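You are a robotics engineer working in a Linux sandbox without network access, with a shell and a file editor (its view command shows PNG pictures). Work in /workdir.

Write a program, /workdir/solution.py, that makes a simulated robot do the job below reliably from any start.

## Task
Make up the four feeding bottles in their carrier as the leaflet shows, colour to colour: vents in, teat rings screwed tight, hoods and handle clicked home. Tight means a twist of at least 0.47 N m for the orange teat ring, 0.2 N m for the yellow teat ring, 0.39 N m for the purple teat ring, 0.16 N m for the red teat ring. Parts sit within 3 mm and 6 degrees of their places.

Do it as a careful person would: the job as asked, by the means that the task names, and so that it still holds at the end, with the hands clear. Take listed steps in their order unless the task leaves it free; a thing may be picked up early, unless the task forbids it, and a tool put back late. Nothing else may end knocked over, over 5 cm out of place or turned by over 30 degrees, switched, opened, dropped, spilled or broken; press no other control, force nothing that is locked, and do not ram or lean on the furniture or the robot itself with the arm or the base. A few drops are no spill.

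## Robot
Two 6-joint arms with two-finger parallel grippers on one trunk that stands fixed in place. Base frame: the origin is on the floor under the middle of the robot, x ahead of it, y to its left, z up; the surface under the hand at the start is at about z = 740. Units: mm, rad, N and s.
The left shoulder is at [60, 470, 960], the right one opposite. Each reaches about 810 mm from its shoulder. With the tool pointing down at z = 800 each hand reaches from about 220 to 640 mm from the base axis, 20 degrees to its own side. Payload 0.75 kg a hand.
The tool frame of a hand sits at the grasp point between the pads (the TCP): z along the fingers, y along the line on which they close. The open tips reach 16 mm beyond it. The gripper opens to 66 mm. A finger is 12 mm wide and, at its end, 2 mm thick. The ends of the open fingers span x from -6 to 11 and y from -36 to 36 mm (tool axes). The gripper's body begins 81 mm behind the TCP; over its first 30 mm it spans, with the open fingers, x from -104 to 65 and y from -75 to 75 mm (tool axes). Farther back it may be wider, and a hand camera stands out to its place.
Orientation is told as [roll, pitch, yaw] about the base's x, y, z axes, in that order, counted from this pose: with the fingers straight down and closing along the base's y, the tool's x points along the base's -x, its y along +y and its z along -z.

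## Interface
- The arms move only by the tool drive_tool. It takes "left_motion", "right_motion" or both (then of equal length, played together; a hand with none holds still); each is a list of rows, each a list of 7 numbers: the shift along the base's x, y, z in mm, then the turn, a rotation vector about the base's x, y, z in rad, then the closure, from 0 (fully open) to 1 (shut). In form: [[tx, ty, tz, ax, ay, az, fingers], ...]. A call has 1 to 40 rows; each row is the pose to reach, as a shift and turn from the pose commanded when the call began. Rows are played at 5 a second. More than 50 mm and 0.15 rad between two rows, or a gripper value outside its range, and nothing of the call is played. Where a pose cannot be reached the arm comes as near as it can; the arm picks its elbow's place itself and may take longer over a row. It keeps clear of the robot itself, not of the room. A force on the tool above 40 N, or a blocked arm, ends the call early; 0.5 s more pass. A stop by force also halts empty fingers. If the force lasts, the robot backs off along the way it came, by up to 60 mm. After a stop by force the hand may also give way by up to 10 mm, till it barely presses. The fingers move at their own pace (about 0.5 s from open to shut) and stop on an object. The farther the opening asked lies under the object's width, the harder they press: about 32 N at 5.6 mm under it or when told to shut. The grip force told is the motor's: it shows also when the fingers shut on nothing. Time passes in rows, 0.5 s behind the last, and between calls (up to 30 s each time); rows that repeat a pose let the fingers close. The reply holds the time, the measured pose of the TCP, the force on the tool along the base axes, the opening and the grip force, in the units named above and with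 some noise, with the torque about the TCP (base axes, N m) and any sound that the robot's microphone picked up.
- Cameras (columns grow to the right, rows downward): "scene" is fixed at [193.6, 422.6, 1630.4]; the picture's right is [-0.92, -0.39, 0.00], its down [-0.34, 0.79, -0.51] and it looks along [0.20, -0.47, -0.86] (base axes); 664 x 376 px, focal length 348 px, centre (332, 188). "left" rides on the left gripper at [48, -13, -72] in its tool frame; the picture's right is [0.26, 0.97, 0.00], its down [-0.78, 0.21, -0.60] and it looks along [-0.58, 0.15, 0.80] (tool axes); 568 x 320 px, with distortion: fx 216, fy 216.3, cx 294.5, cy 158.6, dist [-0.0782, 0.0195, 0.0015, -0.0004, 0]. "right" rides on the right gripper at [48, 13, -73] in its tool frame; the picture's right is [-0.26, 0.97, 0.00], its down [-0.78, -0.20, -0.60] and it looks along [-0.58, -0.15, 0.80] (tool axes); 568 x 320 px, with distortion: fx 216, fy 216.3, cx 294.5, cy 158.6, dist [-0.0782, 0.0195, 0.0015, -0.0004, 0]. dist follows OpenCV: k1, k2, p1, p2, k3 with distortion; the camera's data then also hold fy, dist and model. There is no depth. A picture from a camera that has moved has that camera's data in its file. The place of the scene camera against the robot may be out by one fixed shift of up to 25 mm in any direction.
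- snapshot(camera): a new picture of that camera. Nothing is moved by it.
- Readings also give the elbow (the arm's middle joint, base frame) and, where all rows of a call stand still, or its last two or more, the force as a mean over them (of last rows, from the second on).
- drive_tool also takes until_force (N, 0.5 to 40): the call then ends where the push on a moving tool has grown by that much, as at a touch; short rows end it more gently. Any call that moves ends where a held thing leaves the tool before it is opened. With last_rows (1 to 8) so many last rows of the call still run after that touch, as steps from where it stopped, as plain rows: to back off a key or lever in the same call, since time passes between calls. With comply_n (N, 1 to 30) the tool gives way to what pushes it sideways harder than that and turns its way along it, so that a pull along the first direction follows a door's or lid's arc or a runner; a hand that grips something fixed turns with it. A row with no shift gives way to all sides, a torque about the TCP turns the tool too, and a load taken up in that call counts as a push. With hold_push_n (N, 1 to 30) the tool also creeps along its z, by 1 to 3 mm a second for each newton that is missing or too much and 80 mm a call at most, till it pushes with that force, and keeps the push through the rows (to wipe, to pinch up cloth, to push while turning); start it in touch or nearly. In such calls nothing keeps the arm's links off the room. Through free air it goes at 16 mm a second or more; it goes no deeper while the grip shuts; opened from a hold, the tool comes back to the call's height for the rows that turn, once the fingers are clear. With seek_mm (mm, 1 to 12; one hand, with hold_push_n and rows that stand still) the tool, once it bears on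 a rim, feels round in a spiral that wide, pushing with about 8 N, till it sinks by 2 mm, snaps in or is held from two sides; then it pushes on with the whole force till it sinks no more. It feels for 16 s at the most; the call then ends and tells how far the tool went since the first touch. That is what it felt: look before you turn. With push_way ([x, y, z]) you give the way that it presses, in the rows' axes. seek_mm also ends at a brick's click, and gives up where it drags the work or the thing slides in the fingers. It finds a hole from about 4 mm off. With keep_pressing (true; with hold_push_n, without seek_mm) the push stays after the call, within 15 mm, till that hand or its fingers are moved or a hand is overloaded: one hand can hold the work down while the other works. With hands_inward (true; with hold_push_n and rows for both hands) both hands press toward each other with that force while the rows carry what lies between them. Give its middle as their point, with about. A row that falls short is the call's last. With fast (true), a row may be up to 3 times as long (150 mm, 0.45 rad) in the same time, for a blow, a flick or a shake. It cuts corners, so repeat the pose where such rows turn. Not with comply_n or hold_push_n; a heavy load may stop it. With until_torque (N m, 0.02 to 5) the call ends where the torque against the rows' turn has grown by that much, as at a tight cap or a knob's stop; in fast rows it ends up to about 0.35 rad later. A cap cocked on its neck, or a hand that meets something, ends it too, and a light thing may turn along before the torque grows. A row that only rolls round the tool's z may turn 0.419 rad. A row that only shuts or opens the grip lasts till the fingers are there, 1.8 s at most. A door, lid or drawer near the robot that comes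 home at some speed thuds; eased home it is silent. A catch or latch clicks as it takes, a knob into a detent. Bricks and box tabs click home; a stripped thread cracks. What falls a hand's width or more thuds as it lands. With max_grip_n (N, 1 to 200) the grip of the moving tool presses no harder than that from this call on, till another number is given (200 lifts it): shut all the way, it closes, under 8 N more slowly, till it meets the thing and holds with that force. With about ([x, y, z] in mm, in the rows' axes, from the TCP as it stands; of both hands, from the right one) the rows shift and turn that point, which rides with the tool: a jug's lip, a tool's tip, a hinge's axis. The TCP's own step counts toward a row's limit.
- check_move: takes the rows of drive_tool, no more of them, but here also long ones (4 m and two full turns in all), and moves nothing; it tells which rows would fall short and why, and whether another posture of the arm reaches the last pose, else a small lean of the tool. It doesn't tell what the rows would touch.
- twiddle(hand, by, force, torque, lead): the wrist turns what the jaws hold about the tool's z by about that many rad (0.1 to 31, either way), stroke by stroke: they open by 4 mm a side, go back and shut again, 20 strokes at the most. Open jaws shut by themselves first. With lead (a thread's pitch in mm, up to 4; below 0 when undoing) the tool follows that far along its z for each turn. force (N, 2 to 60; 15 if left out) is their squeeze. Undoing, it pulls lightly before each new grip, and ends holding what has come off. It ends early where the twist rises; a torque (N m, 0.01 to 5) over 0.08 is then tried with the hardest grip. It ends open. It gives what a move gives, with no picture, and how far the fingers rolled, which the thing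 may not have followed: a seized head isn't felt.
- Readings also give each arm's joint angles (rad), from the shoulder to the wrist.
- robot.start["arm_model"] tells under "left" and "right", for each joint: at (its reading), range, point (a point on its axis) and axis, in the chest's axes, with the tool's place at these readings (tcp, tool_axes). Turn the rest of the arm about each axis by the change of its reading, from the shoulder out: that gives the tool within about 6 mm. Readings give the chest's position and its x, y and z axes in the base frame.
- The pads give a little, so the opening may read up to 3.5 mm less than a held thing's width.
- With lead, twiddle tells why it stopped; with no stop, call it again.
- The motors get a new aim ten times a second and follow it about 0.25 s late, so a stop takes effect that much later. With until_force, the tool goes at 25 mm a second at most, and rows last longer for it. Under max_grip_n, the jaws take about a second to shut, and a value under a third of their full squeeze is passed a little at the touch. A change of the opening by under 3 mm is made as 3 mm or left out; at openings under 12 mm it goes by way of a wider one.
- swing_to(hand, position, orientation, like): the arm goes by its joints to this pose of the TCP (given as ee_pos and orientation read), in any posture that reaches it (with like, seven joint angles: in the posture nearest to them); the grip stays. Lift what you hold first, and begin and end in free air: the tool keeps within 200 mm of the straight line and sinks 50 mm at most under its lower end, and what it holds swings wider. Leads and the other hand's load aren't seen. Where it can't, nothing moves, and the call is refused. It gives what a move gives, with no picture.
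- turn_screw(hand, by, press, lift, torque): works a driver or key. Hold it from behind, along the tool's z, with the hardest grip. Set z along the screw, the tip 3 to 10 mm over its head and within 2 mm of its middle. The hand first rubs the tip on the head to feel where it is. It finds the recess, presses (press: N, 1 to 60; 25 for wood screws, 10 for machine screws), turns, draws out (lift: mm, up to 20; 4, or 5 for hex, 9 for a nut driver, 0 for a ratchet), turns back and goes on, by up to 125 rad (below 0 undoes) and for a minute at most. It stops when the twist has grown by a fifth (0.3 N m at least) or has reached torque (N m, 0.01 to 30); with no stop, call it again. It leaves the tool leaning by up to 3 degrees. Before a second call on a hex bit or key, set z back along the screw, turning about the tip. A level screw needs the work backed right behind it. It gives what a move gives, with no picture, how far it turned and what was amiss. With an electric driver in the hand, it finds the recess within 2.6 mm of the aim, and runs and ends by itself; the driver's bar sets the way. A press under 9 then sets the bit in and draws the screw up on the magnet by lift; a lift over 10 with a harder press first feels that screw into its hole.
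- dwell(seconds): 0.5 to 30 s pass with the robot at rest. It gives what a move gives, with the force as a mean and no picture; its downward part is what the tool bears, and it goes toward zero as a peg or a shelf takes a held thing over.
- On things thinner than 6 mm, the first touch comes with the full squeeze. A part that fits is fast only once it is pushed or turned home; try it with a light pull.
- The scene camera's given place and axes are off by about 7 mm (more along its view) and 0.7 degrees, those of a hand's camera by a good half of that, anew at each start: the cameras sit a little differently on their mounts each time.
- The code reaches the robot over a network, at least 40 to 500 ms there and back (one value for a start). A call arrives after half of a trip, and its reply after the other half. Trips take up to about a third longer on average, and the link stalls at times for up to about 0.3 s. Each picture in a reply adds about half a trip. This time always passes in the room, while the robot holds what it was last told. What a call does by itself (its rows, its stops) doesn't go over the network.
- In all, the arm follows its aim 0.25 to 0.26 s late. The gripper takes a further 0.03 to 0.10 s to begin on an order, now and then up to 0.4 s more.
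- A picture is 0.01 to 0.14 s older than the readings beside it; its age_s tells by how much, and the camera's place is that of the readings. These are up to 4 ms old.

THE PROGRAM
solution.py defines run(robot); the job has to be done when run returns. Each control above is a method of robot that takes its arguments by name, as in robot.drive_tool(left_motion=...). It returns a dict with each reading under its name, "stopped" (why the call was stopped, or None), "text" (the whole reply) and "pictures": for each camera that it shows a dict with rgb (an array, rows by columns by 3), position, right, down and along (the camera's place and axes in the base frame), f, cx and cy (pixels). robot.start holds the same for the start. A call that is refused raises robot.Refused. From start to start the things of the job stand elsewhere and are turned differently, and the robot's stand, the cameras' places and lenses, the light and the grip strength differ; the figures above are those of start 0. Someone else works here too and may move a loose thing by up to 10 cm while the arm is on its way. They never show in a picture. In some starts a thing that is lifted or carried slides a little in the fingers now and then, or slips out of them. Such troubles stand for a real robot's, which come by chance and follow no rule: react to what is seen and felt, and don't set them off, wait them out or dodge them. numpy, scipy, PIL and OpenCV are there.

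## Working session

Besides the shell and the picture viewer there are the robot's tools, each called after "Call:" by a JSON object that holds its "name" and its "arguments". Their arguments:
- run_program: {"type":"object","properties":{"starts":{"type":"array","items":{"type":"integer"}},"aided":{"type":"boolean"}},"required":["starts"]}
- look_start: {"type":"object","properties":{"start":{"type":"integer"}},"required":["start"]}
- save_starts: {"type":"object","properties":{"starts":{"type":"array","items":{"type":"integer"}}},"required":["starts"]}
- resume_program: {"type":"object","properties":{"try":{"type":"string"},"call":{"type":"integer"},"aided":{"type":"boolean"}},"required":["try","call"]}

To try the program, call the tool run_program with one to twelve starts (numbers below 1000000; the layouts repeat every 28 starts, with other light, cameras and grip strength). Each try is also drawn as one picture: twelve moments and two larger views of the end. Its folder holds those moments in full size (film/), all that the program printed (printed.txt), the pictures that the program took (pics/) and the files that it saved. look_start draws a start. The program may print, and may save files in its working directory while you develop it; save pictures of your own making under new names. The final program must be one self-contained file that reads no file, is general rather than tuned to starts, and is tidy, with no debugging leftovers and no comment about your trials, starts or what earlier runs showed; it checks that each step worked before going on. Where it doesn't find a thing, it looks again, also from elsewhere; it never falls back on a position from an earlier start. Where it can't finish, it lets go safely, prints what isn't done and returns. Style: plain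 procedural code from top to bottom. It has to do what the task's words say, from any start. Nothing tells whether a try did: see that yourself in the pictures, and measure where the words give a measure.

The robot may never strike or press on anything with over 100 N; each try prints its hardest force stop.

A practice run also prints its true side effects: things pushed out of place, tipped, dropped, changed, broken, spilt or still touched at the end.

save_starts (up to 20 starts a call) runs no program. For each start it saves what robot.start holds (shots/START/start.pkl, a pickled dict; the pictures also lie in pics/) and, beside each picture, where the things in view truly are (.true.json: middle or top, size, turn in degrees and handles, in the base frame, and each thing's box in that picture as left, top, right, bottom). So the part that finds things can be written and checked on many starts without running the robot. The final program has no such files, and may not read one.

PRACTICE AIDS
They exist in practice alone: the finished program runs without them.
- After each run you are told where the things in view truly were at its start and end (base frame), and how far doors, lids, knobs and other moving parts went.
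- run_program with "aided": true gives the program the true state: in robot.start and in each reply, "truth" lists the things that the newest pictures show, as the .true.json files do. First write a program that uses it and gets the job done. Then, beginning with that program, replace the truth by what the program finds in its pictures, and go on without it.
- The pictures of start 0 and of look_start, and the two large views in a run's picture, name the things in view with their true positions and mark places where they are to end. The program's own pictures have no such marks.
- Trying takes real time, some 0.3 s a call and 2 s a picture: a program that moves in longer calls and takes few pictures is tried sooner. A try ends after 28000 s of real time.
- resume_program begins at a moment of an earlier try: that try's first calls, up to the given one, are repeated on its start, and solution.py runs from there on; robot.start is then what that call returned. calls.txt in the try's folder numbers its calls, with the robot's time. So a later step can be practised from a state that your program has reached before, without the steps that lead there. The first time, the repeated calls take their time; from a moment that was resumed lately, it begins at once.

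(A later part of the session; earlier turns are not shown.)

```bash
cd /workdir; ls dev; wc -l dev/p*.py dev/dbg.py; cat dev/p1_base.py dev/p2_things.py
```

```text
cal_006_start25.pkl
cal_006_start26.pkl
cal_006_start3.pkl
cal_b006_start25.pkl
cal_b006_start26.pkl
cal_b006_start3.pkl
dbg.py
dv.py
eng.py
fit0.py
kin.py
lk.py
mk.sh
mont.py
p1_base.py
p2_things.py
p3_vision.py
p4_find.py
p5_plan.py
p6_motion.py
p7_survey.py
p8_carry.py
p9_job.py
t1.py
t10.py
t10_0.pkl
t10_1.pkl
t11.py
t12.py
t13.py
t14.py
t15.py
t16.py
t17.py
t18.py
t19.py
t2.py
t20.py
t21.py
t22.py
t23.py
t24.py
t25.py
t26.py
t3.pkl
t3.py
t4.py
t5.py
t6.py
t7.py
t8.py
t9.pkl
t9.py
vox.npy
x1.py
x2.py
x3.py
x4.py
x5.py
x6.py
x7.py
x8.py
x9.py
xlib.py
  208 dev/p1_base.py
  159 dev/p2_things.py
  394 dev/p3_vision.py
  152 dev/p4_find.py
  200 dev/p5_plan.py
  147 dev/p6_motion.py
   79 dev/p7_survey.py
  283 dev/p8_carry.py
   36 dev/p9_job.py
   96 dev/dbg.py
 1754 total
"""Make up four feeding bottles in their carrier: bottles, vents, teat rings, hoods, handle.

The hand cameras fit the known shapes of the parts; one filter holds the poses of all parts together with the
errors of both arms. Lengths are in mm; in six-vectors (shift, turn) the turn is in hundredths of a radian.
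"""
import os
os.environ["OPENBLAS_NUM_THREADS"] = "1"
import cv2
import numpy as np
from scipy.ndimage import map_coordinates
from scipy.sparse.csgraph import dijkstra
from scipy.spatial.transform import Rotation

HANDS = ('left', 'right')
OTHER = {'left': 'right', 'right': 'left'}
JOINTS = [0, 1, 3, 4, 5, 6]
CRAD = 0.01
TABLE, TRAY = 740.0, 744.0
OPEN = 66.0
UP = np.array([0.0, 0.0, 1.0])
DOWN_TOOL = np.diag([-1.0, 1.0, -1.0])

S = {}


# ---------------------------------------------------------------- poses

def rot(v):
    return cv2.Rodrigues(np.array(v, float))[0]


def rotvec(R):
    return Rotation.from_matrix(R).as_rotvec()


def plane_turn(a, i, j):
    R = np.zeros(np.shape(a) + (3, 3))
    R[..., i, i] = R[..., j, j] = np.cos(a)
    R[..., j, i] = np.sin(a)
    R[..., i, j] = -R[..., j, i]
    R[..., 3 - i - j, 3 - i - j] = 1
    return R


def rot_y(a):
    return plane_turn(a, 2, 0)


def rot_z(a):
    return plane_turn(a, 0, 1)


def frame(p=(0, 0, 0), R=np.eye(3)):
    T = np.zeros(np.broadcast_shapes(np.shape(p)[:-1], R.shape[:-2]) + (4, 4))
    T[..., :3, :3], T[..., :3, 3], T[..., 3, 3] = R, p, 1
    return T


def inverse(T):
    return frame(-T[:3, 3] @ T[:3, :3], T[:3, :3].T)


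def apply(T, X):
    return np.asarray(X, float) @ T[:3, :3].T + T[:3, 3]


def nudged(T, d):
    return frame(T[:3, 3] + d[:3], rot(d[3:] * CRAD) @ T[:3, :3])


def shifted(T, d):
    return frame(T[..., :3, 3] + d, T[..., :3, :3])


def twist(A, B):
    """The shift and turn that lead from pose A to pose B."""
    return np.r_[B[:3, 3] - A[:3, 3], rotvec(B[:3, :3] @ A[:3, :3].T) / CRAD]


def lever(r):
    """Carries a twist over to a point that lies r away."""
    M = np.eye(6)
    M[:3, 3:] = CRAD * np.array([[0, r[2], -r[1]], [-r[2], 0, r[0]], [r[1], -r[0], 0]])
    return M


def norm(v):
    return float(np.linalg.norm(v))


def unit(v):
    return np.asarray(v, float) / (norm(v) + 1e-12)


def heading(a):
    return np.array([np.cos(a), np.sin(a), 0.0])


def wrap(a):
    return (a + np.pi) % (2 * np.pi) - np.pi


def angle(a, b):
    return float(np.arccos(np.clip(unit(a) @ unit(b), -1, 1)))


def swing(a, b):
    """The smallest rotation that turns direction a into b."""
    axis = np.cross(a, b)
    return rot(unit(axis if norm(axis) > 1e-9 else np.cross(a, [0.6, 0.8, 0])) * angle(a, b))


def ramp(x, a, b):
    return np.clip((x - a) / (b - a), 0, 1)


# ---------------------------------------------------------------- arms

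# Errors of an arm: joint zeros, its foot, the camera's mount, and what is left over near the present posture.
ARM_SIGMA = np.array([2, 2, 3, 6, 4, 6, 5, 5, 5, 1, 1, 0.5, 3.5, 3, 4.5, 0.4, 0.4, 0.4, 0.6, 0.6, 0.6, 0.25, 0.25, 0.25])
ARM_STATE = {'left': slice(0, 24), 'right': slice(24, 48)}


def read_pose(reply, hand):
    return frame(reply[hand + '_ee_pos'], Rotation.from_euler('xyz', reply[hand + '_orientation']).as_matrix() @ DOWN_TOOL)


def picture_pose(picture):
    u, _, vt = np.linalg.svd(np.array([picture['right'], picture['down'], picture['along']], float).T)
    return frame(picture['position'], u @ vt)


def make_arm(start, hand):
    model = start['arm_model'][hand]
    point, at = np.array(model['point']), model['at']
    upper = point[3] - point[1]
    return dict(shoulder=point[1] + start['chest position'], sign=np.sign(model['axis'][0][2]),
                upper=norm(upper), fore=norm(point[5] - point[3]), tool=norm(model['tcp'] - point[5]),
                bend=angle(upper, UP) * np.sign(np.cross(UP, upper) @ model['axis'][1]) - at[1],
                limits=np.array(model['range'])[JOINTS], error=np.zeros(24), looked=None, closure=0.0, lag=np.zeros(6), mounted=0)


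def links(hand, q):
    """The elbow, the wrist and the tool's axes at joint angles q."""
    arm = S[hand]
    q = np.moveaxis(q, -1, 0)
    turn = rot_z(arm['sign'] * q[0])
    forearm = turn @ rot_y(q[1] + q[2])
    elbow = arm['shoulder'] + arm['upper'] * (turn @ rot_y(q[1] + arm['bend']))[..., 2]
    R = forearm @ rot_z(arm['sign'] * q[3]) @ rot_y(q[4]) @ rot_z(arm['sign'] * q[5])
    return elbow, elbow + arm['fore'] * forearm[..., 2], R


def forward(hand, q):
    """The tool's pose that the robot reads at joint angles q."""
    _, wrist, R = links(hand, q)
    return frame(wrist + S[hand]['tool'] * R[..., 2], R)


def backward(hand, T, side):
    """The joint angles for a pose as it is read, the wrist bent to the side that this sign tells; stretched if too far."""
    arm = S[hand]
    x, y, z = np.moveaxis(T[..., :3, 3] - arm['tool'] * T[..., :3, 2] - arm['shoulder'], -1, 0)
    u, f = arm['upper'], arm['fore']
    azimuth = np.arctan2(y, x)
    elbow = np.arccos(np.clip((x * x + y * y + z * z - u * u - f * f) / (2 * u * f), -1, 1))
    a = np.arctan2(np.hypot(x, y), z) - np.arctan2(f * np.sin(elbow), u + f * np.cos(elbow))
    M = rot_y(-a - elbow) @ rot_z(-azimuth) @ T[..., :3, :3]
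    side = np.copysign(1, side)
    return np.stack([arm['sign'] * azimuth, a - arm['bend'], elbow + arm['bend'],
                     arm['sign'] * np.arctan2(side * M[..., 1, 2], side * M[..., 0, 2]),
                     side * np.arccos(np.clip(M[..., 2, 2], -1, 1)),
                     arm['sign'] * np.arctan2(side * M[..., 2, 1], -side * M[..., 2, 0])], -1)


def foot_error(hand, error):
    shoulder = frame(S[hand]['shoulder'])
    return nudged(shoulder, error[6:12]) @ inverse(shoulder)


def true_tool(hand, q, error=None):
    error = S[hand]['error'] if error is None else error
    return foot_error(hand, error) @ forward(hand, q + error[:6] * CRAD) @ nudged(np.eye(4), error[18:])


def true_camera(hand, q, error=None):
    error = S[hand]['error'] if error is None else error
    return true_tool(hand, q, error) @ nudged(S[hand]['mount'], error[12:18])


def joints_for(hand, T, side):
    """The joint readings at which the tool truly has pose T."""
    error = S[hand]['error']
    plain = inverse(foot_error(hand, error)) @ T @ inverse(nudged(np.eye(4), error[18:]))
    return backward(hand, plain, side) - error[:6] * CRAD


def tool(hand):
    return true_tool(hand, S[hand]['q'])


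def take_readings(reply):
    S['reply'] = reply
    for hand in HANDS:
        S[hand]['q'] = backward(hand, read_pose(reply, hand), reply[hand + '_joint angles'][JOINTS[4]])
        S[hand]['opening'] = reply[hand + '_opening']
    return reply


# ---------------------------------------------------------------- the things

COLOURS = ('red', 'orange', 'yellow', 'purple')
SHADES = COLOURS + ('blue', 'white', 'green', 'clear')
SOCKETS = {'yellow': (45, 45), 'orange': (-45, 45), 'purple': (-45, -45), 'red': (45, -45)}
ROW = (-99, -33, 33, 99)
ROWS = {'bottle': 50.5, 'ring': -62.0, 'hood': 22.0}
PEGS = {'left': [(-55, y) for y in ROW], 'right': [(82, 0)]}


def piece(profile, shades, sharp=None, place=None):
    """A body of revolution: (radius, height) corners, a shade for each side, and the corners that give clean edges."""
    profile = np.array(profile, float)
    shades = [shades] * (len(profile) - 1) if isinstance(shades, str) else shades
    return dict(profile=profile, shades=np.array([SHADES.index(s) for s in shades]),
                sharp=range(len(profile)) if sharp is None else sharp, place=np.eye(4) if place is None else place)


def shape(kind, colour):
    if kind == 'socket':
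        return [piece([(29.5, 5), (29.7, 30), (31.4, 36), (27.3, 36), (25.8, 30), (25.6, 5)], colour, [2, 3])]
    if kind == 'carrier':
        sockets = [dict(shape('socket', c)[0], place=frame((*xy, 0))) for c, xy in SOCKETS.items()]
        return sockets + [piece([(10, 4), (10, 36), (5.5, 36), (5.5, 10)], 'white', [])]
    if kind == 'bottle':
        return [piece([(0, 0), (24.8, 0), (24.8, 60.5), (24.8, 82.4), (18, 97), (18, 112), (0, 112)],
                      ['clear', 'clear', colour, 'clear', 'clear', 'clear'], [2, 3])]
    if kind == 'vent':
        return [piece([(0, 0), (5, 0), (5, 57), (14, 65), (14, 71.5), (17.9, 71.5), (17.9, 74.5), (0, 74.5)], 'blue')]
    if kind == 'ring':
        return [piece([(0, 0), (23.3, 0), (23.6, 13), (20.8, 13), (20.8, 19), (17.5, 22.1), (15, 22.1)], colour, [1, 2, 4, 5]),
                piece([(16, 20), (15, 32), (7, 41), (7, 54), (0, 57)], 'clear', [])]
    if kind == 'hood':
        return [piece([(0, 0), (22.6, 0), (22.4, 20), (20.2, 35), (17, 43.5), (9.5, 47.4), (0, 47.9)], colour)]
    if kind == 'tray':
        return [piece([(8.5, 0), (8.5, 36), (0, 36)], 'green', [], frame((*xy, 0))) for xy in PEGS[colour]]
    return [piece([(0, -36), (6, -36), (8, -33), (8, 33), (6, 36), (0, 36)], 'blue', place=frame((0, 0, 187), rot_y(np.pi / 2))),
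            piece([(0, 0), (5, 0), (5, 36), (10, 36), (10, 41), (7, 46), (7, 181)], 'white', [5, 6])]


def cylinder(r, a, b):
    """A row of: middle, axis, radius, half length, rounding."""
    a, b = (np.array(p if np.ndim(p) else (0, 0, p), float) for p in (a, b))
    return np.r_[(a + b) / 2, unit(b - a), r, norm(b - a) / 2, 0]


def bulk(kind, colour):
    """The room that a thing takes up."""
    if kind == 'carrier':
        parts = [(31.5, (*xy, 0), (*xy, 36)) for xy in SOCKETS.values()] + [(10, 0, 36), (105, 0, 5)]
    elif kind == 'tray':
        corners = [(108, 138, 6), (-108, 138, 6), (-108, -138, 6), (108, -138, 6)]
        parts = [(9, (*xy, 0), (*xy, 36)) for xy in PEGS[colour]] + [(4, corners[k - 1], corners[k]) for k in range(4)]
    else:
        parts = {'bottle': [(25, 0, 85), (22.5, 85, 92), (19.5, 92, 112)], 'vent': [(5, 0, 60), (14, 60, 71), (18, 71, 74.5)],
                 'ring': [(23.8, 0, 14), (21, 14, 22), (16, 22, 36), (8, 36, 57)], 'hood': [(23, 0, 30), (21, 30, 42), (16, 42, 48)],
                 'handle': [(7.5, 0, 181), (10, 36, 42), (8.5, (-36, 0, 187), (36, 0, 187))]}[kind]
    return np.array([cylinder(*part) for part in parts])


def standing(xy, yaw=0.0):
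    """How unsure the pose of a thing that stands on something is."""
    return np.array([xy, xy, 0.3, 0.3, 0.3, yaw])


def add_thing(kind, colour, pose, sigma):
    n = len(S['P'])
    free = [k for k in range(48, n + 1, 6) if all(t['state'].start != k for t in S['things'])][0]
    S['P'] = np.pad(S['P'], (0, 6 * (free == n)))
    thing = dict(kind=kind, colour=colour, state=slice(free, free + 6), pieces=shape(kind, colour), bulk=bulk(kind, colour),
                 name=colour + ' ' + kind if colour else kind, support=0.0, shown=False, lost=False)
    S['things'].append(thing)
    put(thing, None, pose, sigma)
    return thing


def drop_thing(thing):
    S['things'] = [t for t in S['things'] if t is not thing]


def things(kind, colour=None):
    return [t for t in S['things'] if t['kind'] == kind and colour in (None, t['colour'])]


def the(kind, colour=None):
    return next(iter(things(kind, colour)), None)


def among(thing, some):
    return any(thing is t for t in some)


def riders(on):
    return [t for t in S['things'] if t['on'] is on or (on in HANDS and t['on'] == on)]


def family(thing):
    return [thing] + [t for rider in riders(thing) for t in family(rider)]


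def held_by(hand):
    return next(iter(riders(hand)), None)


def base_pose(on):
    return np.eye(4) if on is None else tool(on) if on in HANDS else where(on)


def where(thing):
    return base_pose(thing['on']) @ thing['pose']


def put(thing, on, pose, sigma):
    """From now on the thing is at this pose and rides on a hand, on another thing or on nothing."""
    thing['on'], thing['pose'] = on, inverse(base_pose(on)) @ pose
    S['P'][thing['state'], :] = 0
    S['P'][:, thing['state']] = 0
    loosen(thing, sigma)


def loosen(thing, sigma):
    """Adds doubt about a thing's pose; sigma is told along the axes of what it rides on."""
    S['P'][thing['state'], thing['state']] += np.diag(np.square(sigma))


def arm_jacobian(pose_of, hand, q):
    error = S[hand]['error']
    T = pose_of(hand, q, error)
    J = np.zeros((6, len(S['P'])))
    for k, step in enumerate(np.eye(24) * 1e-3):
        D = pose_of(hand, q, error + step)
        W = D[:3, :3] @ T[:3, :3].T
        J[:, ARM_STATE[hand].start + k] = np.r_[D[:3, 3] - T[:3, 3], np.array([W[2, 1], W[0, 2], W[1, 0]]) / CRAD] / 1e-3
    return J


def thing_jacobian(thing):
    on = thing['on']
    base = base_pose(on)
    if on is None:
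        J = np.zeros((6, len(S['P'])))
    else:
        J = arm_jacobian(true_tool, on, S[on]['q']) if on in HANDS else thing_jacobian(on)
        J = lever(base[:3, :3] @ thing['pose'][:3, 3]) @ J
    J[:, thing['state']] = np.kron(np.eye(2), base[:3, :3])
    return J


def save_state():
    return {h: S[h]['error'].copy() for h in HANDS}, [t['pose'] for t in S['things']]


def set_state(saved, change):
    for hand in HANDS:
        S[hand]['error'] = saved[0][hand] + change[ARM_STATE[hand]]
    for thing, pose in zip(S['things'], saved[1]):
        thing['pose'] = nudged(pose, change[thing['state']])
```

```bash
cd /workdir; cat dev/p3_vision.py dev/p4_find.py
```

```text
# ---------------------------------------------------------------- pictures

STRIDE = 2
WOOD = np.array([0.6, 0.482, 0.348])
# Outline of the open finger nearer to the camera and of the farther one: (x, distance from the pad, z) in tool axes.
FINGER_LINES = ([(14.04, 14.27, -12), (8.41, 1.98, 16.33), (8.41, 0.31, 16.33), (-1.56, 0.31, 16.33), (-18.35, 4.9, -30)],
                [(13.94, 13.41, -12), (8.35, 0.86, 16.17), (8.35, -0.77, 16.17), (-1.46, -0.77, 16.17), (-18.53, 4.14, -30)])
FINGER_HULL = np.array([(8.6, 2, 16.4), (8.6, 0, 16.4), (-1.8, 0, 16.4), (-1.8, 2, 16.4), (14, 14, -12), (14, 0, -12),
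                        (20, 21, -28), (23, 5, -45), (24, 27, -45), (-24, 5, -45), (-24, 27, -45)])


def project(view, Y):
    """Pixels of points that are given in the camera's axes."""
    k1, k2, p1, p2 = view['dist'][:4]
    z = np.maximum(Y[..., 2], 1.0)
    x, y = Y[..., 0] / z, Y[..., 1] / z
    r2 = np.minimum(x * x + y * y, 4.0)
    g = 1 + k1 * r2 + k2 * r2 * r2
    return np.stack([view['f'] * (x * g + 2 * p1 * x * y + p2 * (r2 + 2 * x * x)) + view['cx'],
                     view['fy'] * (y * g + p1 * (r2 + 2 * y * y) + 2 * p2 * x * y) + view['cy']], -1)


def rays(view, uv):
    k1, k2, p1, p2 = view['dist'][:4]
    x = xd = (uv[..., 0] - view['cx']) / view['f']
    y = yd = (uv[..., 1] - view['cy']) / view['fy']
    for _ in range(7):
        r2 = x * x + y * y
        g = 1 + k1 * r2 + k2 * r2 * r2
        x, y = (xd - 2 * p1 * x * y - p2 * (r2 + 2 * x * x)) / g, (yd - p1 * (r2 + 2 * y * y) - 2 * p2 * x * y) / g
    d = np.stack([x, y, np.ones_like(x)], -1)
    return d / np.linalg.norm(d, axis=-1, keepdims=True)


def camera(view):
    return true_camera(view['hand'], view['q'])


def pixels(view, X):
    return project(view, apply(inverse(camera(view)), X))


def on_level(view, uv, z):
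    C = camera(view)
    d = C[:3, :3] @ rays(view, np.asarray(uv, float))
    return C[:3, 3] + d * (z - C[2, 3]) / min(d[2], -0.05)


def balanced(hand, rgb):
    """The picture with colour cast and brightness set by the wooden top."""
    image = rgb.astype(np.float32) / 255
    h, s, v = cv2.split(cv2.cvtColor(cv2.GaussianBlur(image, (0, 0), 1.0), cv2.COLOR_RGB2HSV))
    wood = image[(h > 24) & (h < 42) & (s > 0.25) & (s < 0.56) & (v > 0.2)]
    if len(wood) > 8000 or 'gain' not in S[hand]:
        tone = np.median(wood / wood[:, :1], 0) * np.median(wood[:, 0]) if len(wood) else WOOD
        S[hand]['gain'] = (WOOD / tone).astype(np.float32)
    return image * S[hand]['gain']


def shade_maps(image):
    """For each shade, how well each pixel shows it; and the black pixels, which belong to the robot."""
    h, s, v = cv2.split(cv2.cvtColor(cv2.GaussianBlur(image, (0, 0), 0.6), cv2.COLOR_RGB2HSV))
    h = (h + 40) % 360 - 40
    maps = [ramp(h, -25, -15) * ramp(h, 17, 11) * ramp(s, 0.25, 0.4),
            ramp(h, 11, 17) * ramp(h, 40, 34) * ramp(s + 0.018 * (32 - np.minimum(h, 32)), 0.5, 0.6),
            ramp(h, 39, 45) * ramp(h, 80, 68) * ramp(s, 0.32, 0.48),
            ramp(h, 222, 238) * ramp(h, 315, 295) * ramp(s, 0.17, 0.3),
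            ramp(h, 186, 194) * ramp(h, 222, 214) * ramp(s, 0.4, 0.55),
            ramp(s, 0.2, 0.12) * ramp(v, 0.3, 0.4),
            ramp(h, 110, 130) * ramp(h, 195, 182) * ramp(s, 0.12, 0.2)]
    return np.array(maps, np.float32) * ramp(v, 0.1, 0.16), (v < 0.12) | ((v < 0.25) & (s < 0.22))


def finger_mask(view):
    mask = np.zeros(view['image'].shape[:2], np.uint8)
    to_camera = inverse(nudged(S[view['hand']]['mount'], S[view['hand']]['error'][12:18]))
    for side in (-1, 1):
        Y = apply(to_camera, (FINGER_HULL + (0, view['opening'] / 2, 0)) * (1, side, 1))
        hull = cv2.convexHull((Y[:, :2] / np.maximum(Y[:, 2:], 4)).astype(np.float32))[:, 0]
        rim = np.concatenate([np.linspace(a, b, 24) for a, b in zip(hull, np.roll(hull, -1, 0))])
        cv2.fillPoly(mask, [np.int32(np.round(project(view, np.c_[rim, np.ones(len(rim))] * 100)))], 1)
    return cv2.dilate(mask, np.ones((3, 3), np.uint8)) > 0


def shrink(image):
    return cv2.blur(image.astype(np.float32), (3, 3))[::STRIDE, ::STRIDE]


def make_view(hand, picture):
    arm = S[hand]
    view = {key: picture[key] for key in ('f', 'fy', 'cx', 'cy', 'dist')}
    arm['q'] = backward(hand, picture_pose(picture) @ inverse(arm['mount']), arm['q'][4])
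    view.update(hand=hand, q=arm['q'], opening=arm['opening'], image=balanced(hand, picture['rgb']))
    view['maps'], black = shade_maps(view['image'])
    view['hidden'] = (black | finger_mask(view)).astype(np.float32)
    view['small'] = np.array([shrink(m) for m in view['maps']])
    view['open'] = (shrink(view['hidden']) < 0.3).astype(np.float32)
    if 'rays' not in arm:
        rows, columns = np.mgrid[:black.shape[0]:STRIDE, :black.shape[1]:STRIDE]
        arm['rays'] = rays(view, np.dstack([columns, rows]).astype(float))
    return view


# ---------------------------------------------------------------- what a picture should show

def bodies_of(some):
    return [(thing, part, where(thing) @ part['place']) for thing in some for part in thing['pieces']]


def cast(bodies, origin, directions):
    """For each ray: the distance to the first body that it meets, the shade there, and that body's number."""
    depth = np.full(len(directions), 1e9)
    shade, owner = np.full((2, len(directions)), -1)
    for number, (_, part, T) in enumerate(bodies):
        profile = part['profile']
        low, high = profile[:, 1].min(), profile[:, 1].max()
        w = apply(T, (0, 0, (low + high) / 2)) - origin
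        along = directions @ w
        near = np.nonzero((w @ w - along * np.abs(along)) < profile[:, 0].max() ** 2 + (high - low) ** 2 / 4 + 1)[0]
        if not len(near):
            continue
        o, d = (origin - T[:3, 3]) @ T[:3, :3], directions[near] @ T[:3, :3]
        r0, z0 = profile[:-1, :1], profile[:-1, 1:]
        dr, dz = np.diff(profile, axis=0).T[:, :, None]
        dz = np.where(np.abs(dz) < 0.02, 0.02, dz)
        slope = dr / dz
        radius = r0 + slope * (o[2] - z0)
        a = d[:, 0] ** 2 + d[:, 1] ** 2 - (slope * d[:, 2]) ** 2 + 1e-12
        b = o[0] * d[:, 0] + o[1] * d[:, 1] - radius * slope * d[:, 2]
        square = b * b - a * (o[0] ** 2 + o[1] ** 2 - radius ** 2)
        t = (np.array([-1, 1])[:, None, None] * np.sqrt(np.maximum(square, 0)) - b) / a
        share = (o[2] + t * d[:, 2] - z0) / dz
        t = np.where((square > 0) & (share >= 0) & (share <= 1) & (t > 0), t, 1e9).min(0)
        first = t.min(0) < depth[near]
        depth[near[first]] = t.min(0)[first]
        shade[near[first]] = part['shades'][t.argmin(0)[first]]
        owner[near[first]] = number
    return depth, shade, owner


def outline_points(part, eye, focal):
    """Points and tangents along the corners and the flanks of a piece, as seen from eye in the piece's axes."""
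    profile = part['profile']
    scale = focal / norm(eye - (0, 0, profile[:, 1].mean())) / 3.0
    distance, azimuth = np.hypot(eye[0], eye[1]) + 1e-9, np.arctan2(eye[1], eye[0])
    points, tangents = [np.zeros((0, 3))], [np.zeros((0, 3))]
    for r, z in profile[list(part['sharp'])]:
        if r > 1:
            n = int(np.clip(2 * np.pi * r * scale, 12, 90))
            a = azimuth + (np.arange(n) + 0.5) * 2 * np.pi / n
            points.append(np.c_[r * np.cos(a), r * np.sin(a), np.full(n, z)])
            tangents.append(np.c_[-np.sin(a), np.cos(a), np.zeros(n)])
    for k in range(len(profile) - 1):
        (r, z), (dr, dz) = profile[k], profile[k + 1] - profile[k]
        if k in part['sharp'] and k + 1 in part['sharp'] and abs(dz) > 0.1:
            cosine = (r + dr / dz * (eye[2] - z)) / distance
            if abs(cosine) < 1:
                n = int(max(1, np.hypot(dr, dz) * scale * distance / norm(eye)))
                for side in (-1, 1):
                    out = heading(azimuth + side * np.arccos(cosine))
                    points.append(out * r + UP * z + (np.arange(n)[:, None] + 0.5) / n * (out * dr + UP * dz))
                    tangents.append(np.tile(unit(out * dr + UP * dz), (n, 1)))
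    return np.concatenate(points), np.concatenate(tangents)


def sample(image, uv, outside=0.0):
    return map_coordinates(image, [uv[..., 1], uv[..., 0]], order=1, cval=outside)


def expected_edges(view, wanted):
    """For each wanted thing: the points of its outline that should be seen, with outward normals and inner shades."""
    C = camera(view)
    to_camera = inverse(C)
    bodies = bodies_of(S['things'])
    found = []
    for number, (thing, part, T) in enumerate(bodies):
        if not among(thing, wanted):
            continue
        points, tangents = outline_points(part, apply(inverse(T), C[:3, 3]), view['f'])
        Y = apply(to_camera @ T, points)
        uv = project(view, Y)
        along = project(view, apply(to_camera @ T, points + 0.01 * tangents)) - uv
        normal = along[:, ::-1] * (1, -1) / (np.linalg.norm(along, axis=1, keepdims=True) + 1e-12)
        keep = (Y[:, 2] > 0.4 * np.linalg.norm(Y, axis=1)) & (sample(view['hidden'], uv, 1.0) < 0.5)
        found.append(np.c_[apply(part['place'], points), uv, normal, np.linalg.norm(Y, axis=1), np.full(len(Y), number)][keep])
    found = np.concatenate(found + [np.zeros((0, 9))])
    points, uv, normal, distance, number = found[:, :3], found[:, 3:5], found[:, 5:7], found[:, 7], found[:, 8].astype(int)
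    probes = np.concatenate([uv + step * normal for step in (0.15, -0.15, 1.8, -1.8)])
    depth, shade, owner = (a.reshape(4, -1) for a in cast(bodies, C[:3, 3], rays(view, probes) @ C[:3, :3].T))
    own = (owner[:2] == number) & (shade[:2] < SHADES.index('green')) & (np.abs(depth[:2] - distance) < 6)
    keep = (own[0] != own[1]) & (shade[0] != shade[1]) & (shade[0] == shade[2]) & (shade[1] == shade[3])
    keep &= depth[:2].min(0) > distance - 6
    normal = np.where(own[0][:, None], -normal, normal)
    inner = np.where(own[0], shade[0], shade[1])
    edges = []
    for thing in wanted:
        mine = keep & np.isin(number, [k for k, body in enumerate(bodies) if body[0] is thing])
        if mine.sum() >= 4:
            edges.append((thing, points[mine], normal[mine], inner[mine]))
    return edges


def find_edges(view, uv, normal, inner, reach):
    """Searches along the normals for the pixel where the inner shade ends; also tells which were found and open to view."""
    steps = np.arange(-reach - 3, reach + 3.01, 0.5)
    line = uv[:, None] + steps[None, :, None] * normal[:, None]
    colour = np.stack([sample(view['image'][..., k], line) for k in range(3)], -1)
    shade = map_coordinates(view['maps'], [np.repeat(inner[:, None], len(steps), 1), line[..., 1], line[..., 0]], order=1)
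    hidden = sample(view['hidden'], line, 1.0)
    k, row = np.arange(6, len(steps) - 6), np.arange(len(uv))
    step = colour[:, k - 1] - colour[:, k + 1]
    score = np.linalg.norm(step - 0.6 * step.mean(-1, keepdims=True), axis=-1) * np.exp(-0.5 * (steps[k] / reach) ** 2)
    score *= np.maximum(shade[:, k - 3] + shade[:, k - 4] - shade[:, k + 3] - shade[:, k + 5], 0) / 2
    best = k[score.argmax(1)]
    inside, outside = colour[row, best - 3], colour[row, best + 3]
    axis = inside - outside - 0.6 * (inside - outside).mean(-1, keepdims=True)
    share = np.stack([((colour[row, best + j] - outside) * axis).sum(-1) for j in range(-3, 4)], 1)
    share = np.clip(share / (((inside - outside) * axis).sum(-1, keepdims=True) + 1e-9), 0, 1)
    offset = steps[best] - 1.75 + 0.5 * share.sum(1)
    free = np.max([hidden[row, best + j] for j in (-4, 0, 4, 6)], 0) < 0.3
    return uv + offset[:, None] * normal, free & (score.max(1) > 0.008), free


def match_mask(view, mask, shade, reach, ignore=None):
    """Slides a predicted patch over the picture. Gives the best overlap, its shift in pixels and the share in view."""
    pad = int(reach / STRIDE) + 1
    rim = 3
    hull = np.zeros((np.ptp(rows) + 2 * rim + 1, np.ptp(columns) + 2 * rim + 1), np.uint8)
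    inside = np.zeros(hull.shape, np.float32)
    inside[rows - rows.min() + rim, columns - columns.min() + rim] = 1
    cv2.fillConvexPoly(hull, cv2.convexHull(np.argwhere(inside)[:, ::-1].astype(np.int32)), 1)
    around = cv2.dilate(hull, cv2.getStructuringElement(cv2.MORPH_ELLIPSE, (2 * rim + 1,) * 2)) - inside
    if ignore is not None:
        around *= 1 - np.pad(ignore, rim)[rows.min():rows.max() + 2 * rim + 1, columns.min():columns.max() + 2 * rim + 1]
    window = np.s_[rows.min():rows.max() + 2 * (rim + pad) + 1, columns.min():columns.max() + 2 * (rim + pad) + 1]
    visible = np.pad(view['open'], rim + pad)[window]
    shown = np.pad(view['small'][shade], rim + pad)[window] * visible
    hit, spill, area = (cv2.matchTemplate(a, b.astype(np.float32), cv2.TM_CCORR)
                        for a, b in ((shown, inside), (shown, around), (visible, inside)))
    score = hit / (area + spill + 0.05 * len(rows) + 2)
    away = np.hypot(*np.mgrid[-pad:pad + 1, -pad:pad + 1]) / pad
    row, column = np.unravel_index((score - 0.05 * away ** 2).argmax(), score.shape)
    return score[row, column], np.array([column - pad, row - pad]) * float(STRIDE), area[row, column] / len(rows)


# ---------------------------------------------------------------- the filter

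def normal_rows(view, C, X, normal, origin):
    """How far points move along their normals in the picture for a twist of their thing about origin."""
    Y = apply(inverse(C), X)
    uv = project(view, Y)
    slope = np.stack([((project(view, Y + step) - uv) * normal).sum(1) / 0.01 for step in np.eye(3) * 0.01], 1) @ C[:3, :3].T
    return uv, np.c_[slope, np.cross(X - origin, slope) * CRAD]


def relative_jacobian(thing, C, camera_jacobian):
    return thing_jacobian(thing) - lever(where(thing)[:3, 3] - C[:3, 3]) @ camera_jacobian


def correct(view, sights, saved, change, spread, floor):
    """One robust step of the filter. A sight is (thing, points in its axes, normals, pixels where they were found)."""
    P = S['P']
    floor = np.diag(np.square([floor] * 3 + [2 * floor] * 3))
    camera_jacobian = arm_jacobian(true_camera, view['hand'], view['q'])
    links = [relative_jacobian(sight[0], camera(view), camera_jacobian) for sight in sights]
    for width in (3 * spread, 1.5 * spread, spread):
        C = camera(view)
        H, g = np.zeros(P.shape), np.zeros(len(P))
        for (thing, points, normal, found), link in zip(sights, links):
            T = where(thing)
            uv, J = normal_rows(view, C, apply(T, points), normal, T[:3, 3])
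            residual = ((uv - found) * normal).sum(1)
            weight = 1 / (spread ** 2 + residual ** 2 * (spread / width) ** 2)
            information = J.T @ (J * weight[:, None])
            cap = np.linalg.inv(np.eye(6) + information @ floor)
            H += link.T @ cap @ information @ link
            g += link.T @ cap @ J.T @ (weight * residual)
        posterior = np.linalg.solve(np.eye(len(P)) + P @ H, P)
        change = posterior @ (H @ change - g)
        set_state(saved, change)
    return change, (posterior + posterior.T) / 2


def render(view, bodies):
    """On the small grid: the points that the rays meet, the shades there and the numbers of the bodies."""
    C, grid = camera(view), S[view['hand']]['rays']
    directions = grid.reshape(-1, 3) @ C[:3, :3].T
    depth, shades, owner = cast(bodies, C[:3, 3], directions)
    return (C[:3, 3] + directions * depth[:, None]).reshape(grid.shape), shades.reshape(grid.shape[:2]), owner.reshape(grid.shape[:2])


def coarse_sights(view, wanted):
    """Finds each piece's patch of colour near where it is expected; marks the things that should be in plain view."""
    C = camera(view)
    bodies = bodies_of(S['things'])
    points, shades, owner = render(view, bodies)
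    camera_jacobian = arm_jacobian(true_camera, view['hand'], view['q'])
    sights = []
    for number, (thing, part, T) in enumerate(bodies):
        shade = part['shades'].min()
        mask = (owner == number) & (shades == shade)
        area = (mask * view['open']).sum()
        if not among(thing, wanted) or shade > SHADES.index('blue') or area < 12:
            continue
        X = points[mask].mean(0)
        uv, J = normal_rows(view, C, np.array([X, X]), np.eye(2), where(thing)[:3, 3])
        J = J @ relative_jacobian(thing, C, camera_jacobian)
        reach = np.clip(3 * np.sqrt(np.linalg.eigvalsh(J @ S['P'] @ J.T).max()), 6, 90)
        others = cv2.dilate(((shades == shade) & (owner != number)).astype(np.uint8), np.ones((3, 3), np.uint8))
        score, shift, share = match_mask(view, mask, shade, reach, others)
        if score > 0.35 and share > 0.3:
            sights.append((thing, apply(inverse(where(thing)), [X, X]), np.eye(2), uv + shift))
        thing['shown'] |= area > max(25, 0.5 * mask.sum()) and sample(1 - view['hidden'], uv[:1])[0] > 0.5
    return sights


def forget_posture(view):
    """What was learnt about the arm's error near its last posture fades as the arm moves."""
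    arm = S[view['hand']]
    kept = 0.0 if arm['looked'] is None else 0.95 * np.exp(-norm(view['q'] - arm['looked']) / 0.6)
    local = slice(ARM_STATE[view['hand']].start + 18, ARM_STATE[view['hand']].stop)
    arm['error'][18:] *= kept
    S['P'][local, :] *= kept
    S['P'][:, local] *= kept
    S['P'][local, local] += np.diag(ARM_SIGMA[18:] ** 2) * (1 - kept ** 2)
    arm['looked'] = view['q']


def absorb(view, wanted):
    """Fits things to a picture. A thing's support is then the share of its open outline that was found."""
    for thing in wanted:
        thing['support'], thing['shown'] = 0.0, False
    saved, change, posterior = save_state(), np.zeros(len(S['P'])), S['P']
    coarse = coarse_sights(view, wanted)
    if not coarse:
        return
    change, _ = correct(view, coarse, saved, change, 3.0, 1.0)
    wanted = [t for t in wanted if any(sight[0] is t for sight in coarse)]
    for reach in (7, 4, 3, 2):
        if reach in (7, 3):
            edges = expected_edges(view, wanted)
        sights = []
        for thing, points, normal, inner in edges:
            uv = pixels(view, apply(where(thing), points))
            found, good, free = find_edges(view, uv, normal, inner, reach)
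            close = good & (np.linalg.norm(found - uv, axis=1) < 1.0)
            thing['support'] = close.sum() / (free.sum() + 3)
            if good.sum() >= 4 and (reach > 3 or thing['support'] > 0.3):
                sights.append((thing, points[good], normal[good], found[good]))
        change, posterior = correct(view, sights, saved, change, 0.3 * reach, 0.25)
    S['P'] = posterior


def calibrate_mount(view):
    """Finds where the camera truly sits on the hand from the outline of the open fingers."""
    arm = S[view['hand']]
    points, tangents = [], []
    for side in (-1, 1):
        line = np.array(FINGER_LINES[0 if side * arm['mount'][1, 3] > 0 else 1]) + (0, view['opening'] / 2, 0)
        line = line * (1, side, 1)
        for k, shares in ((0, np.linspace(0, 0.9, 14)), (2, np.linspace(0.25, 0.75, 4)), (3, np.linspace(0.08, 1, 16))):
            points.append(line[k] + shares[:, None] * (line[k + 1] - line[k]))
            tangents.append(np.tile(-side * unit(line[k + 1] - line[k]), (len(shares), 1)))
    points, tangents = np.concatenate(points), np.concatenate(tangents)
    bright = cv2.GaussianBlur(view['image'].max(-1), (0, 0), 0.6)
    state = slice(ARM_STATE[view['hand']].start + 12, ARM_STATE[view['hand']].start + 18)
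    P, before, change = S['P'], save_state(), np.zeros(len(S['P']))
    for reach in (22, 16, 10, 6, 4, 2, 2):
        C = nudged(arm['mount'], arm['error'][12:18])
        uv = project(view, apply(inverse(C), points))
        along = project(view, apply(inverse(C), points + 0.01 * tangents)) - uv
        normal = along[:, ::-1] * (1, -1) / np.linalg.norm(along, axis=1, keepdims=True)
        steps = np.arange(-reach - 3, reach + 3.01, 0.5)
        line = sample(bright, uv[:, None] + steps[None, :, None] * normal[:, None])
        k, row = np.arange(6, len(steps) - 6), np.arange(len(uv))
        score = (line[:, k + 1] - line[:, k - 1]) / (0.06 + line[:, k - 4]) * np.exp(-0.5 * (steps[k] / reach) ** 2)
        best = k[score.argmax(1)]
        dark, light = line[row, best - 4], line[row, best + 5]
        share = np.stack([(light - line[row, best + j]) / (light - dark + 1e-6) for j in range(-4, 6)], 1)
        offset = steps[best] - 2.25 + 0.5 * np.clip(share, 0, 1).sum(1)
        weight = (light - dark > 0.1) / (0.1 * reach ** 2 + offset ** 2)
        J = np.zeros((len(uv), len(P)))
        J[:, state] = -normal_rows(view, C, points, normal, C[:3, 3])[1]
        H = J.T @ (J * weight[:, None])
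        posterior = np.linalg.solve(np.eye(len(P)) + P @ H, P)
        change = posterior @ (H @ change + J.T @ (weight * offset))
        set_state(before, change)
    if np.mean((light - dark > 0.1) & (np.abs(offset) < 0.7)) < 0.6:
        set_state(before, 0 * change)
        return False
    S['P'] = (posterior + posterior.T) / 2
    return True


# ---------------------------------------------------------------- finding things

# How a thing can come to rest: the tilt of its axis and the height of its foot over the floor.
RESTS = {'socket': [(0, -4)], 'bottle': [(0, 0), (1.571, 24.8)], 'vent': [(0, 0), (1.39, 5)], 'ring': [(0, 0), (1.85, 23)],
         'hood': [(0, 0), (3.142, 48), (1.65, 22.5)], 'handle': [(0, 0), (1.571, 8)]}
IN_HAND = np.array([2.0, 0.4, 2.0, 0.6, 2.5, 0.6])


def upright(thing):
    return where(thing)[2, 2] > 0.95


def doubt(thing, xy):
    """How unsure the pose of a loose thing is when its place is known to xy."""
    if thing['kind'] == 'handle' or not upright(thing):
        tilt = 1.5 if upright(thing) else 6.0
        return np.array([xy, xy, tilt / 2, tilt, tilt, min(xy, 15) + 3])
    return standing(xy, xy * 0.6 if thing['kind'] == 'carrier' else 0.0)


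def refit(view, thing, pose, sigma):
    """Tries a new pose for a thing, which is kept if the picture bears it out."""
    saved, P, on, supports = save_state(), S['P'].copy(), thing['on'], [(t['support'], t['shown']) for t in S['things']]
    put(thing, on if on in HANDS else None, pose, np.zeros(6))
    loosen(thing, sigma if np.ndim(sigma) else doubt(thing, sigma))
    absorb(view, family(thing))
    if max(t['support'] for t in family(thing)) > 0.55:
        thing['lost'] = False
        return True
    S['P'], thing['on'] = P, on
    set_state(saved, np.zeros(len(P)))
    for t, (support, shown) in zip(S['things'], supports):
        t['support'], t['shown'] = support, shown
    return False


def best_rest(view, blob, kind, colour, shade, anyhow):
    """The pose at which a kind of thing best explains a patch of colour, and how well."""
    pieces = shape(kind, colour)
    tinted = pieces[0]['profile'][np.nonzero(pieces[0]['shades'] == shade)[0][:, None] + (0, 1)].reshape(-1, 2)
    middle = apply(pieces[0]['place'], (0, 0, np.average(tinted[:, 1], weights=tinted[:, 0] + 1)))
    centre = np.argwhere(blob).mean(0)[::-1] * STRIDE
    reach = 4 + 0.25 * STRIDE * np.ptp(np.argwhere(blob), axis=0).max()
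    best = (0.0, None)
    for tilt, height in RESTS[kind][:None if anyhow or kind == 'vent' else 1]:
        for yaw in np.arange(0, 6.28, 0.262) if 0 < tilt < 3 else np.arange(0, 3.14, 0.262) if kind == 'handle' else [0.0]:
            R = rot_z(yaw) @ rot_y(tilt)
            level, uv = TRAY + height + R[2] @ middle, centre
            for _ in range(3):
                pose = frame(on_level(view, uv, level) - R @ middle, R)
                mask = render(view, [(None, part, pose @ part['place']) for part in pieces])[1] == shade
                if not 0.3 < (mask * view['open']).sum() / blob.sum() < 3:
                    break
                score, shift, share = match_mask(view, mask, shade, reach)
                uv = uv + shift
                if share > 0.6 and score > best[0]:
                    best = (score, frame(on_level(view, uv, level) - R @ middle, R))
                if norm(shift) < 5 or score < 0.4:
                    break
    return best


def on_a_tray(view, point):
    if 'trays' not in view:
        view['trays'] = np.zeros(view['open'].shape, np.uint8)
        green = cv2.morphologyEx(np.uint8(view['small'][SHADES.index('green')] > 0.5), cv2.MORPH_CLOSE, np.ones((5, 5), np.uint8))
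        for contour in cv2.findContours(green, cv2.RETR_EXTERNAL, cv2.CHAIN_APPROX_SIMPLE)[0]:
            if cv2.contourArea(contour) > 400:
                cv2.fillConvexPoly(view['trays'], cv2.convexHull(contour), 1)
    return sample(view['trays'].astype(np.float32), pixels(view, point[None]) / STRIDE)[0] > 0.3


def wanted_kinds(colour):
    """The kinds of thing of a colour whose place isn't known."""
    counts = {'vent': 4, 'handle': 1} if colour is None else {'bottle': 1, 'ring': 1, 'hood': 1}
    kinds = [kind for kind, n in counts.items() if sum(not t['lost'] for t in things(kind, colour)) < n]
    return kinds + ['socket'] * (colour is not None and all(t['lost'] for t in things('carrier')))


def carrier_pose(sockets):
    """The pose of the carrier that fits at least three of the sockets found."""
    best = (2, None)
    for colour, a in sockets:
        for other, b in sockets:
            if other != colour:
                d, e = b - a, np.subtract(SOCKETS[other], SOCKETS[colour])
                R = rot_z(np.arctan2(d[1], d[0]) - np.arctan2(e[1], e[0]))
                pose = frame((a + b) / 2 - R @ np.r_[SOCKETS[colour] + e / 2, 0], R)
                best = max(best, (len({c for c, p in sockets if norm(apply(pose, (*SOCKETS[c], 0)) - p) < 14}), pose), key=lambda o: o[0])
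    return best[1]


def enter(view, kind, colour, pose):
    """Takes up a thing that was found, as a new one or as the lost one."""
    lost = [t for t in things(kind, colour) if t['lost']]
    if lost:
        return refit(view, min(lost, key=lambda t: norm(where(t)[:3, 3] - pose[:3, 3])), pose, 12.0)
    thing = add_thing(kind, colour, pose, np.zeros(6))
    if not refit(view, thing, pose, 12.0 if 'desk' in S else 40.0):
        drop_thing(thing)


def discover(view):
    """Looks for missing things among the patches of colour that nothing explains."""
    if not any(wanted_kinds(colour) for colour in COLOURS + (None,)):
        return
    bodies = bodies_of([t for t in S['things'] if not t['lost']])
    shades = render(view, bodies)[1]
    sockets = []
    for shade, colour in enumerate(COLOURS + (None,)):
        explained = cv2.dilate(np.uint8(shades == shade), np.ones((5, 5), np.uint8))
        count, labels = cv2.connectedComponents(np.uint8(view['small'][shade] * view['open'] > 0.5) * (1 - explained))
        found = []
        for blob in (labels == k for k in range(1, count) if wanted_kinds(colour)):
            spot = on_level(view, np.argwhere(blob).mean(0)[::-1] * STRIDE, TRAY + 30)
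            if blob.sum() >= 14 and 150 < spot[0] < 900 and abs(spot[1]) < 750:
                fits = [(*best_rest(view, blob, kind, colour, shade, 'desk' in S), kind) for kind in wanted_kinds(colour)]
                found.append(max(fits, key=lambda fit: fit[0]))
        for score, pose, kind in sorted((fit for fit in found if fit[0] > 0.5), key=lambda fit: -fit[0]):
            if kind == 'socket':
                sockets.append((colour, pose[:3, 3]))
            elif kind in wanted_kinds(colour):
                foot = apply(pose, (0, 0, 50 * (kind == 'vent')))
                if apply(inverse(S['desk']), foot)[0] < 230 if 'desk' in S else on_a_tray(view, foot):
                    enter(view, kind, colour, pose)
    pose = carrier_pose(sockets)
    if pose is not None:
        enter(view, 'carrier', None, pose)


def look(hand):
    """Takes a picture with a hand's camera and brings all that it shows up to date."""
    view = make_view(hand, S['robot'].snapshot(camera=hand)['pictures'][hand])
    forget_posture(view)
    if S[hand]['mounted'] < 2 and view['opening'] > 63:
        S[hand]['mounted'] += calibrate_mount(view)
    for thing in S['things']:
        if thing['on'] is None or thing['on'] in HANDS:
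            loosen(thing, 0.03 * doubt(thing, 5) if thing['on'] is None else 0.15 * IN_HAND)
    absorb(view, S['things'])
    for thing in S['things'][:]:
        support = max(t['support'] for t in family(thing))
        if support > 0.5:
            thing['lost'] = False
        elif thing['shown'] and support < 0.3 and thing['on'] is None:
            thing['lost'] = not (refit(view, thing, where(thing), 5.0) or refit(view, thing, where(thing), 35.0))
        elif thing['shown'] and support < 0.3 and thing['on'] in HANDS:
            refit(view, thing, where(thing), 3 * IN_HAND)
    discover(view)
    return view
```

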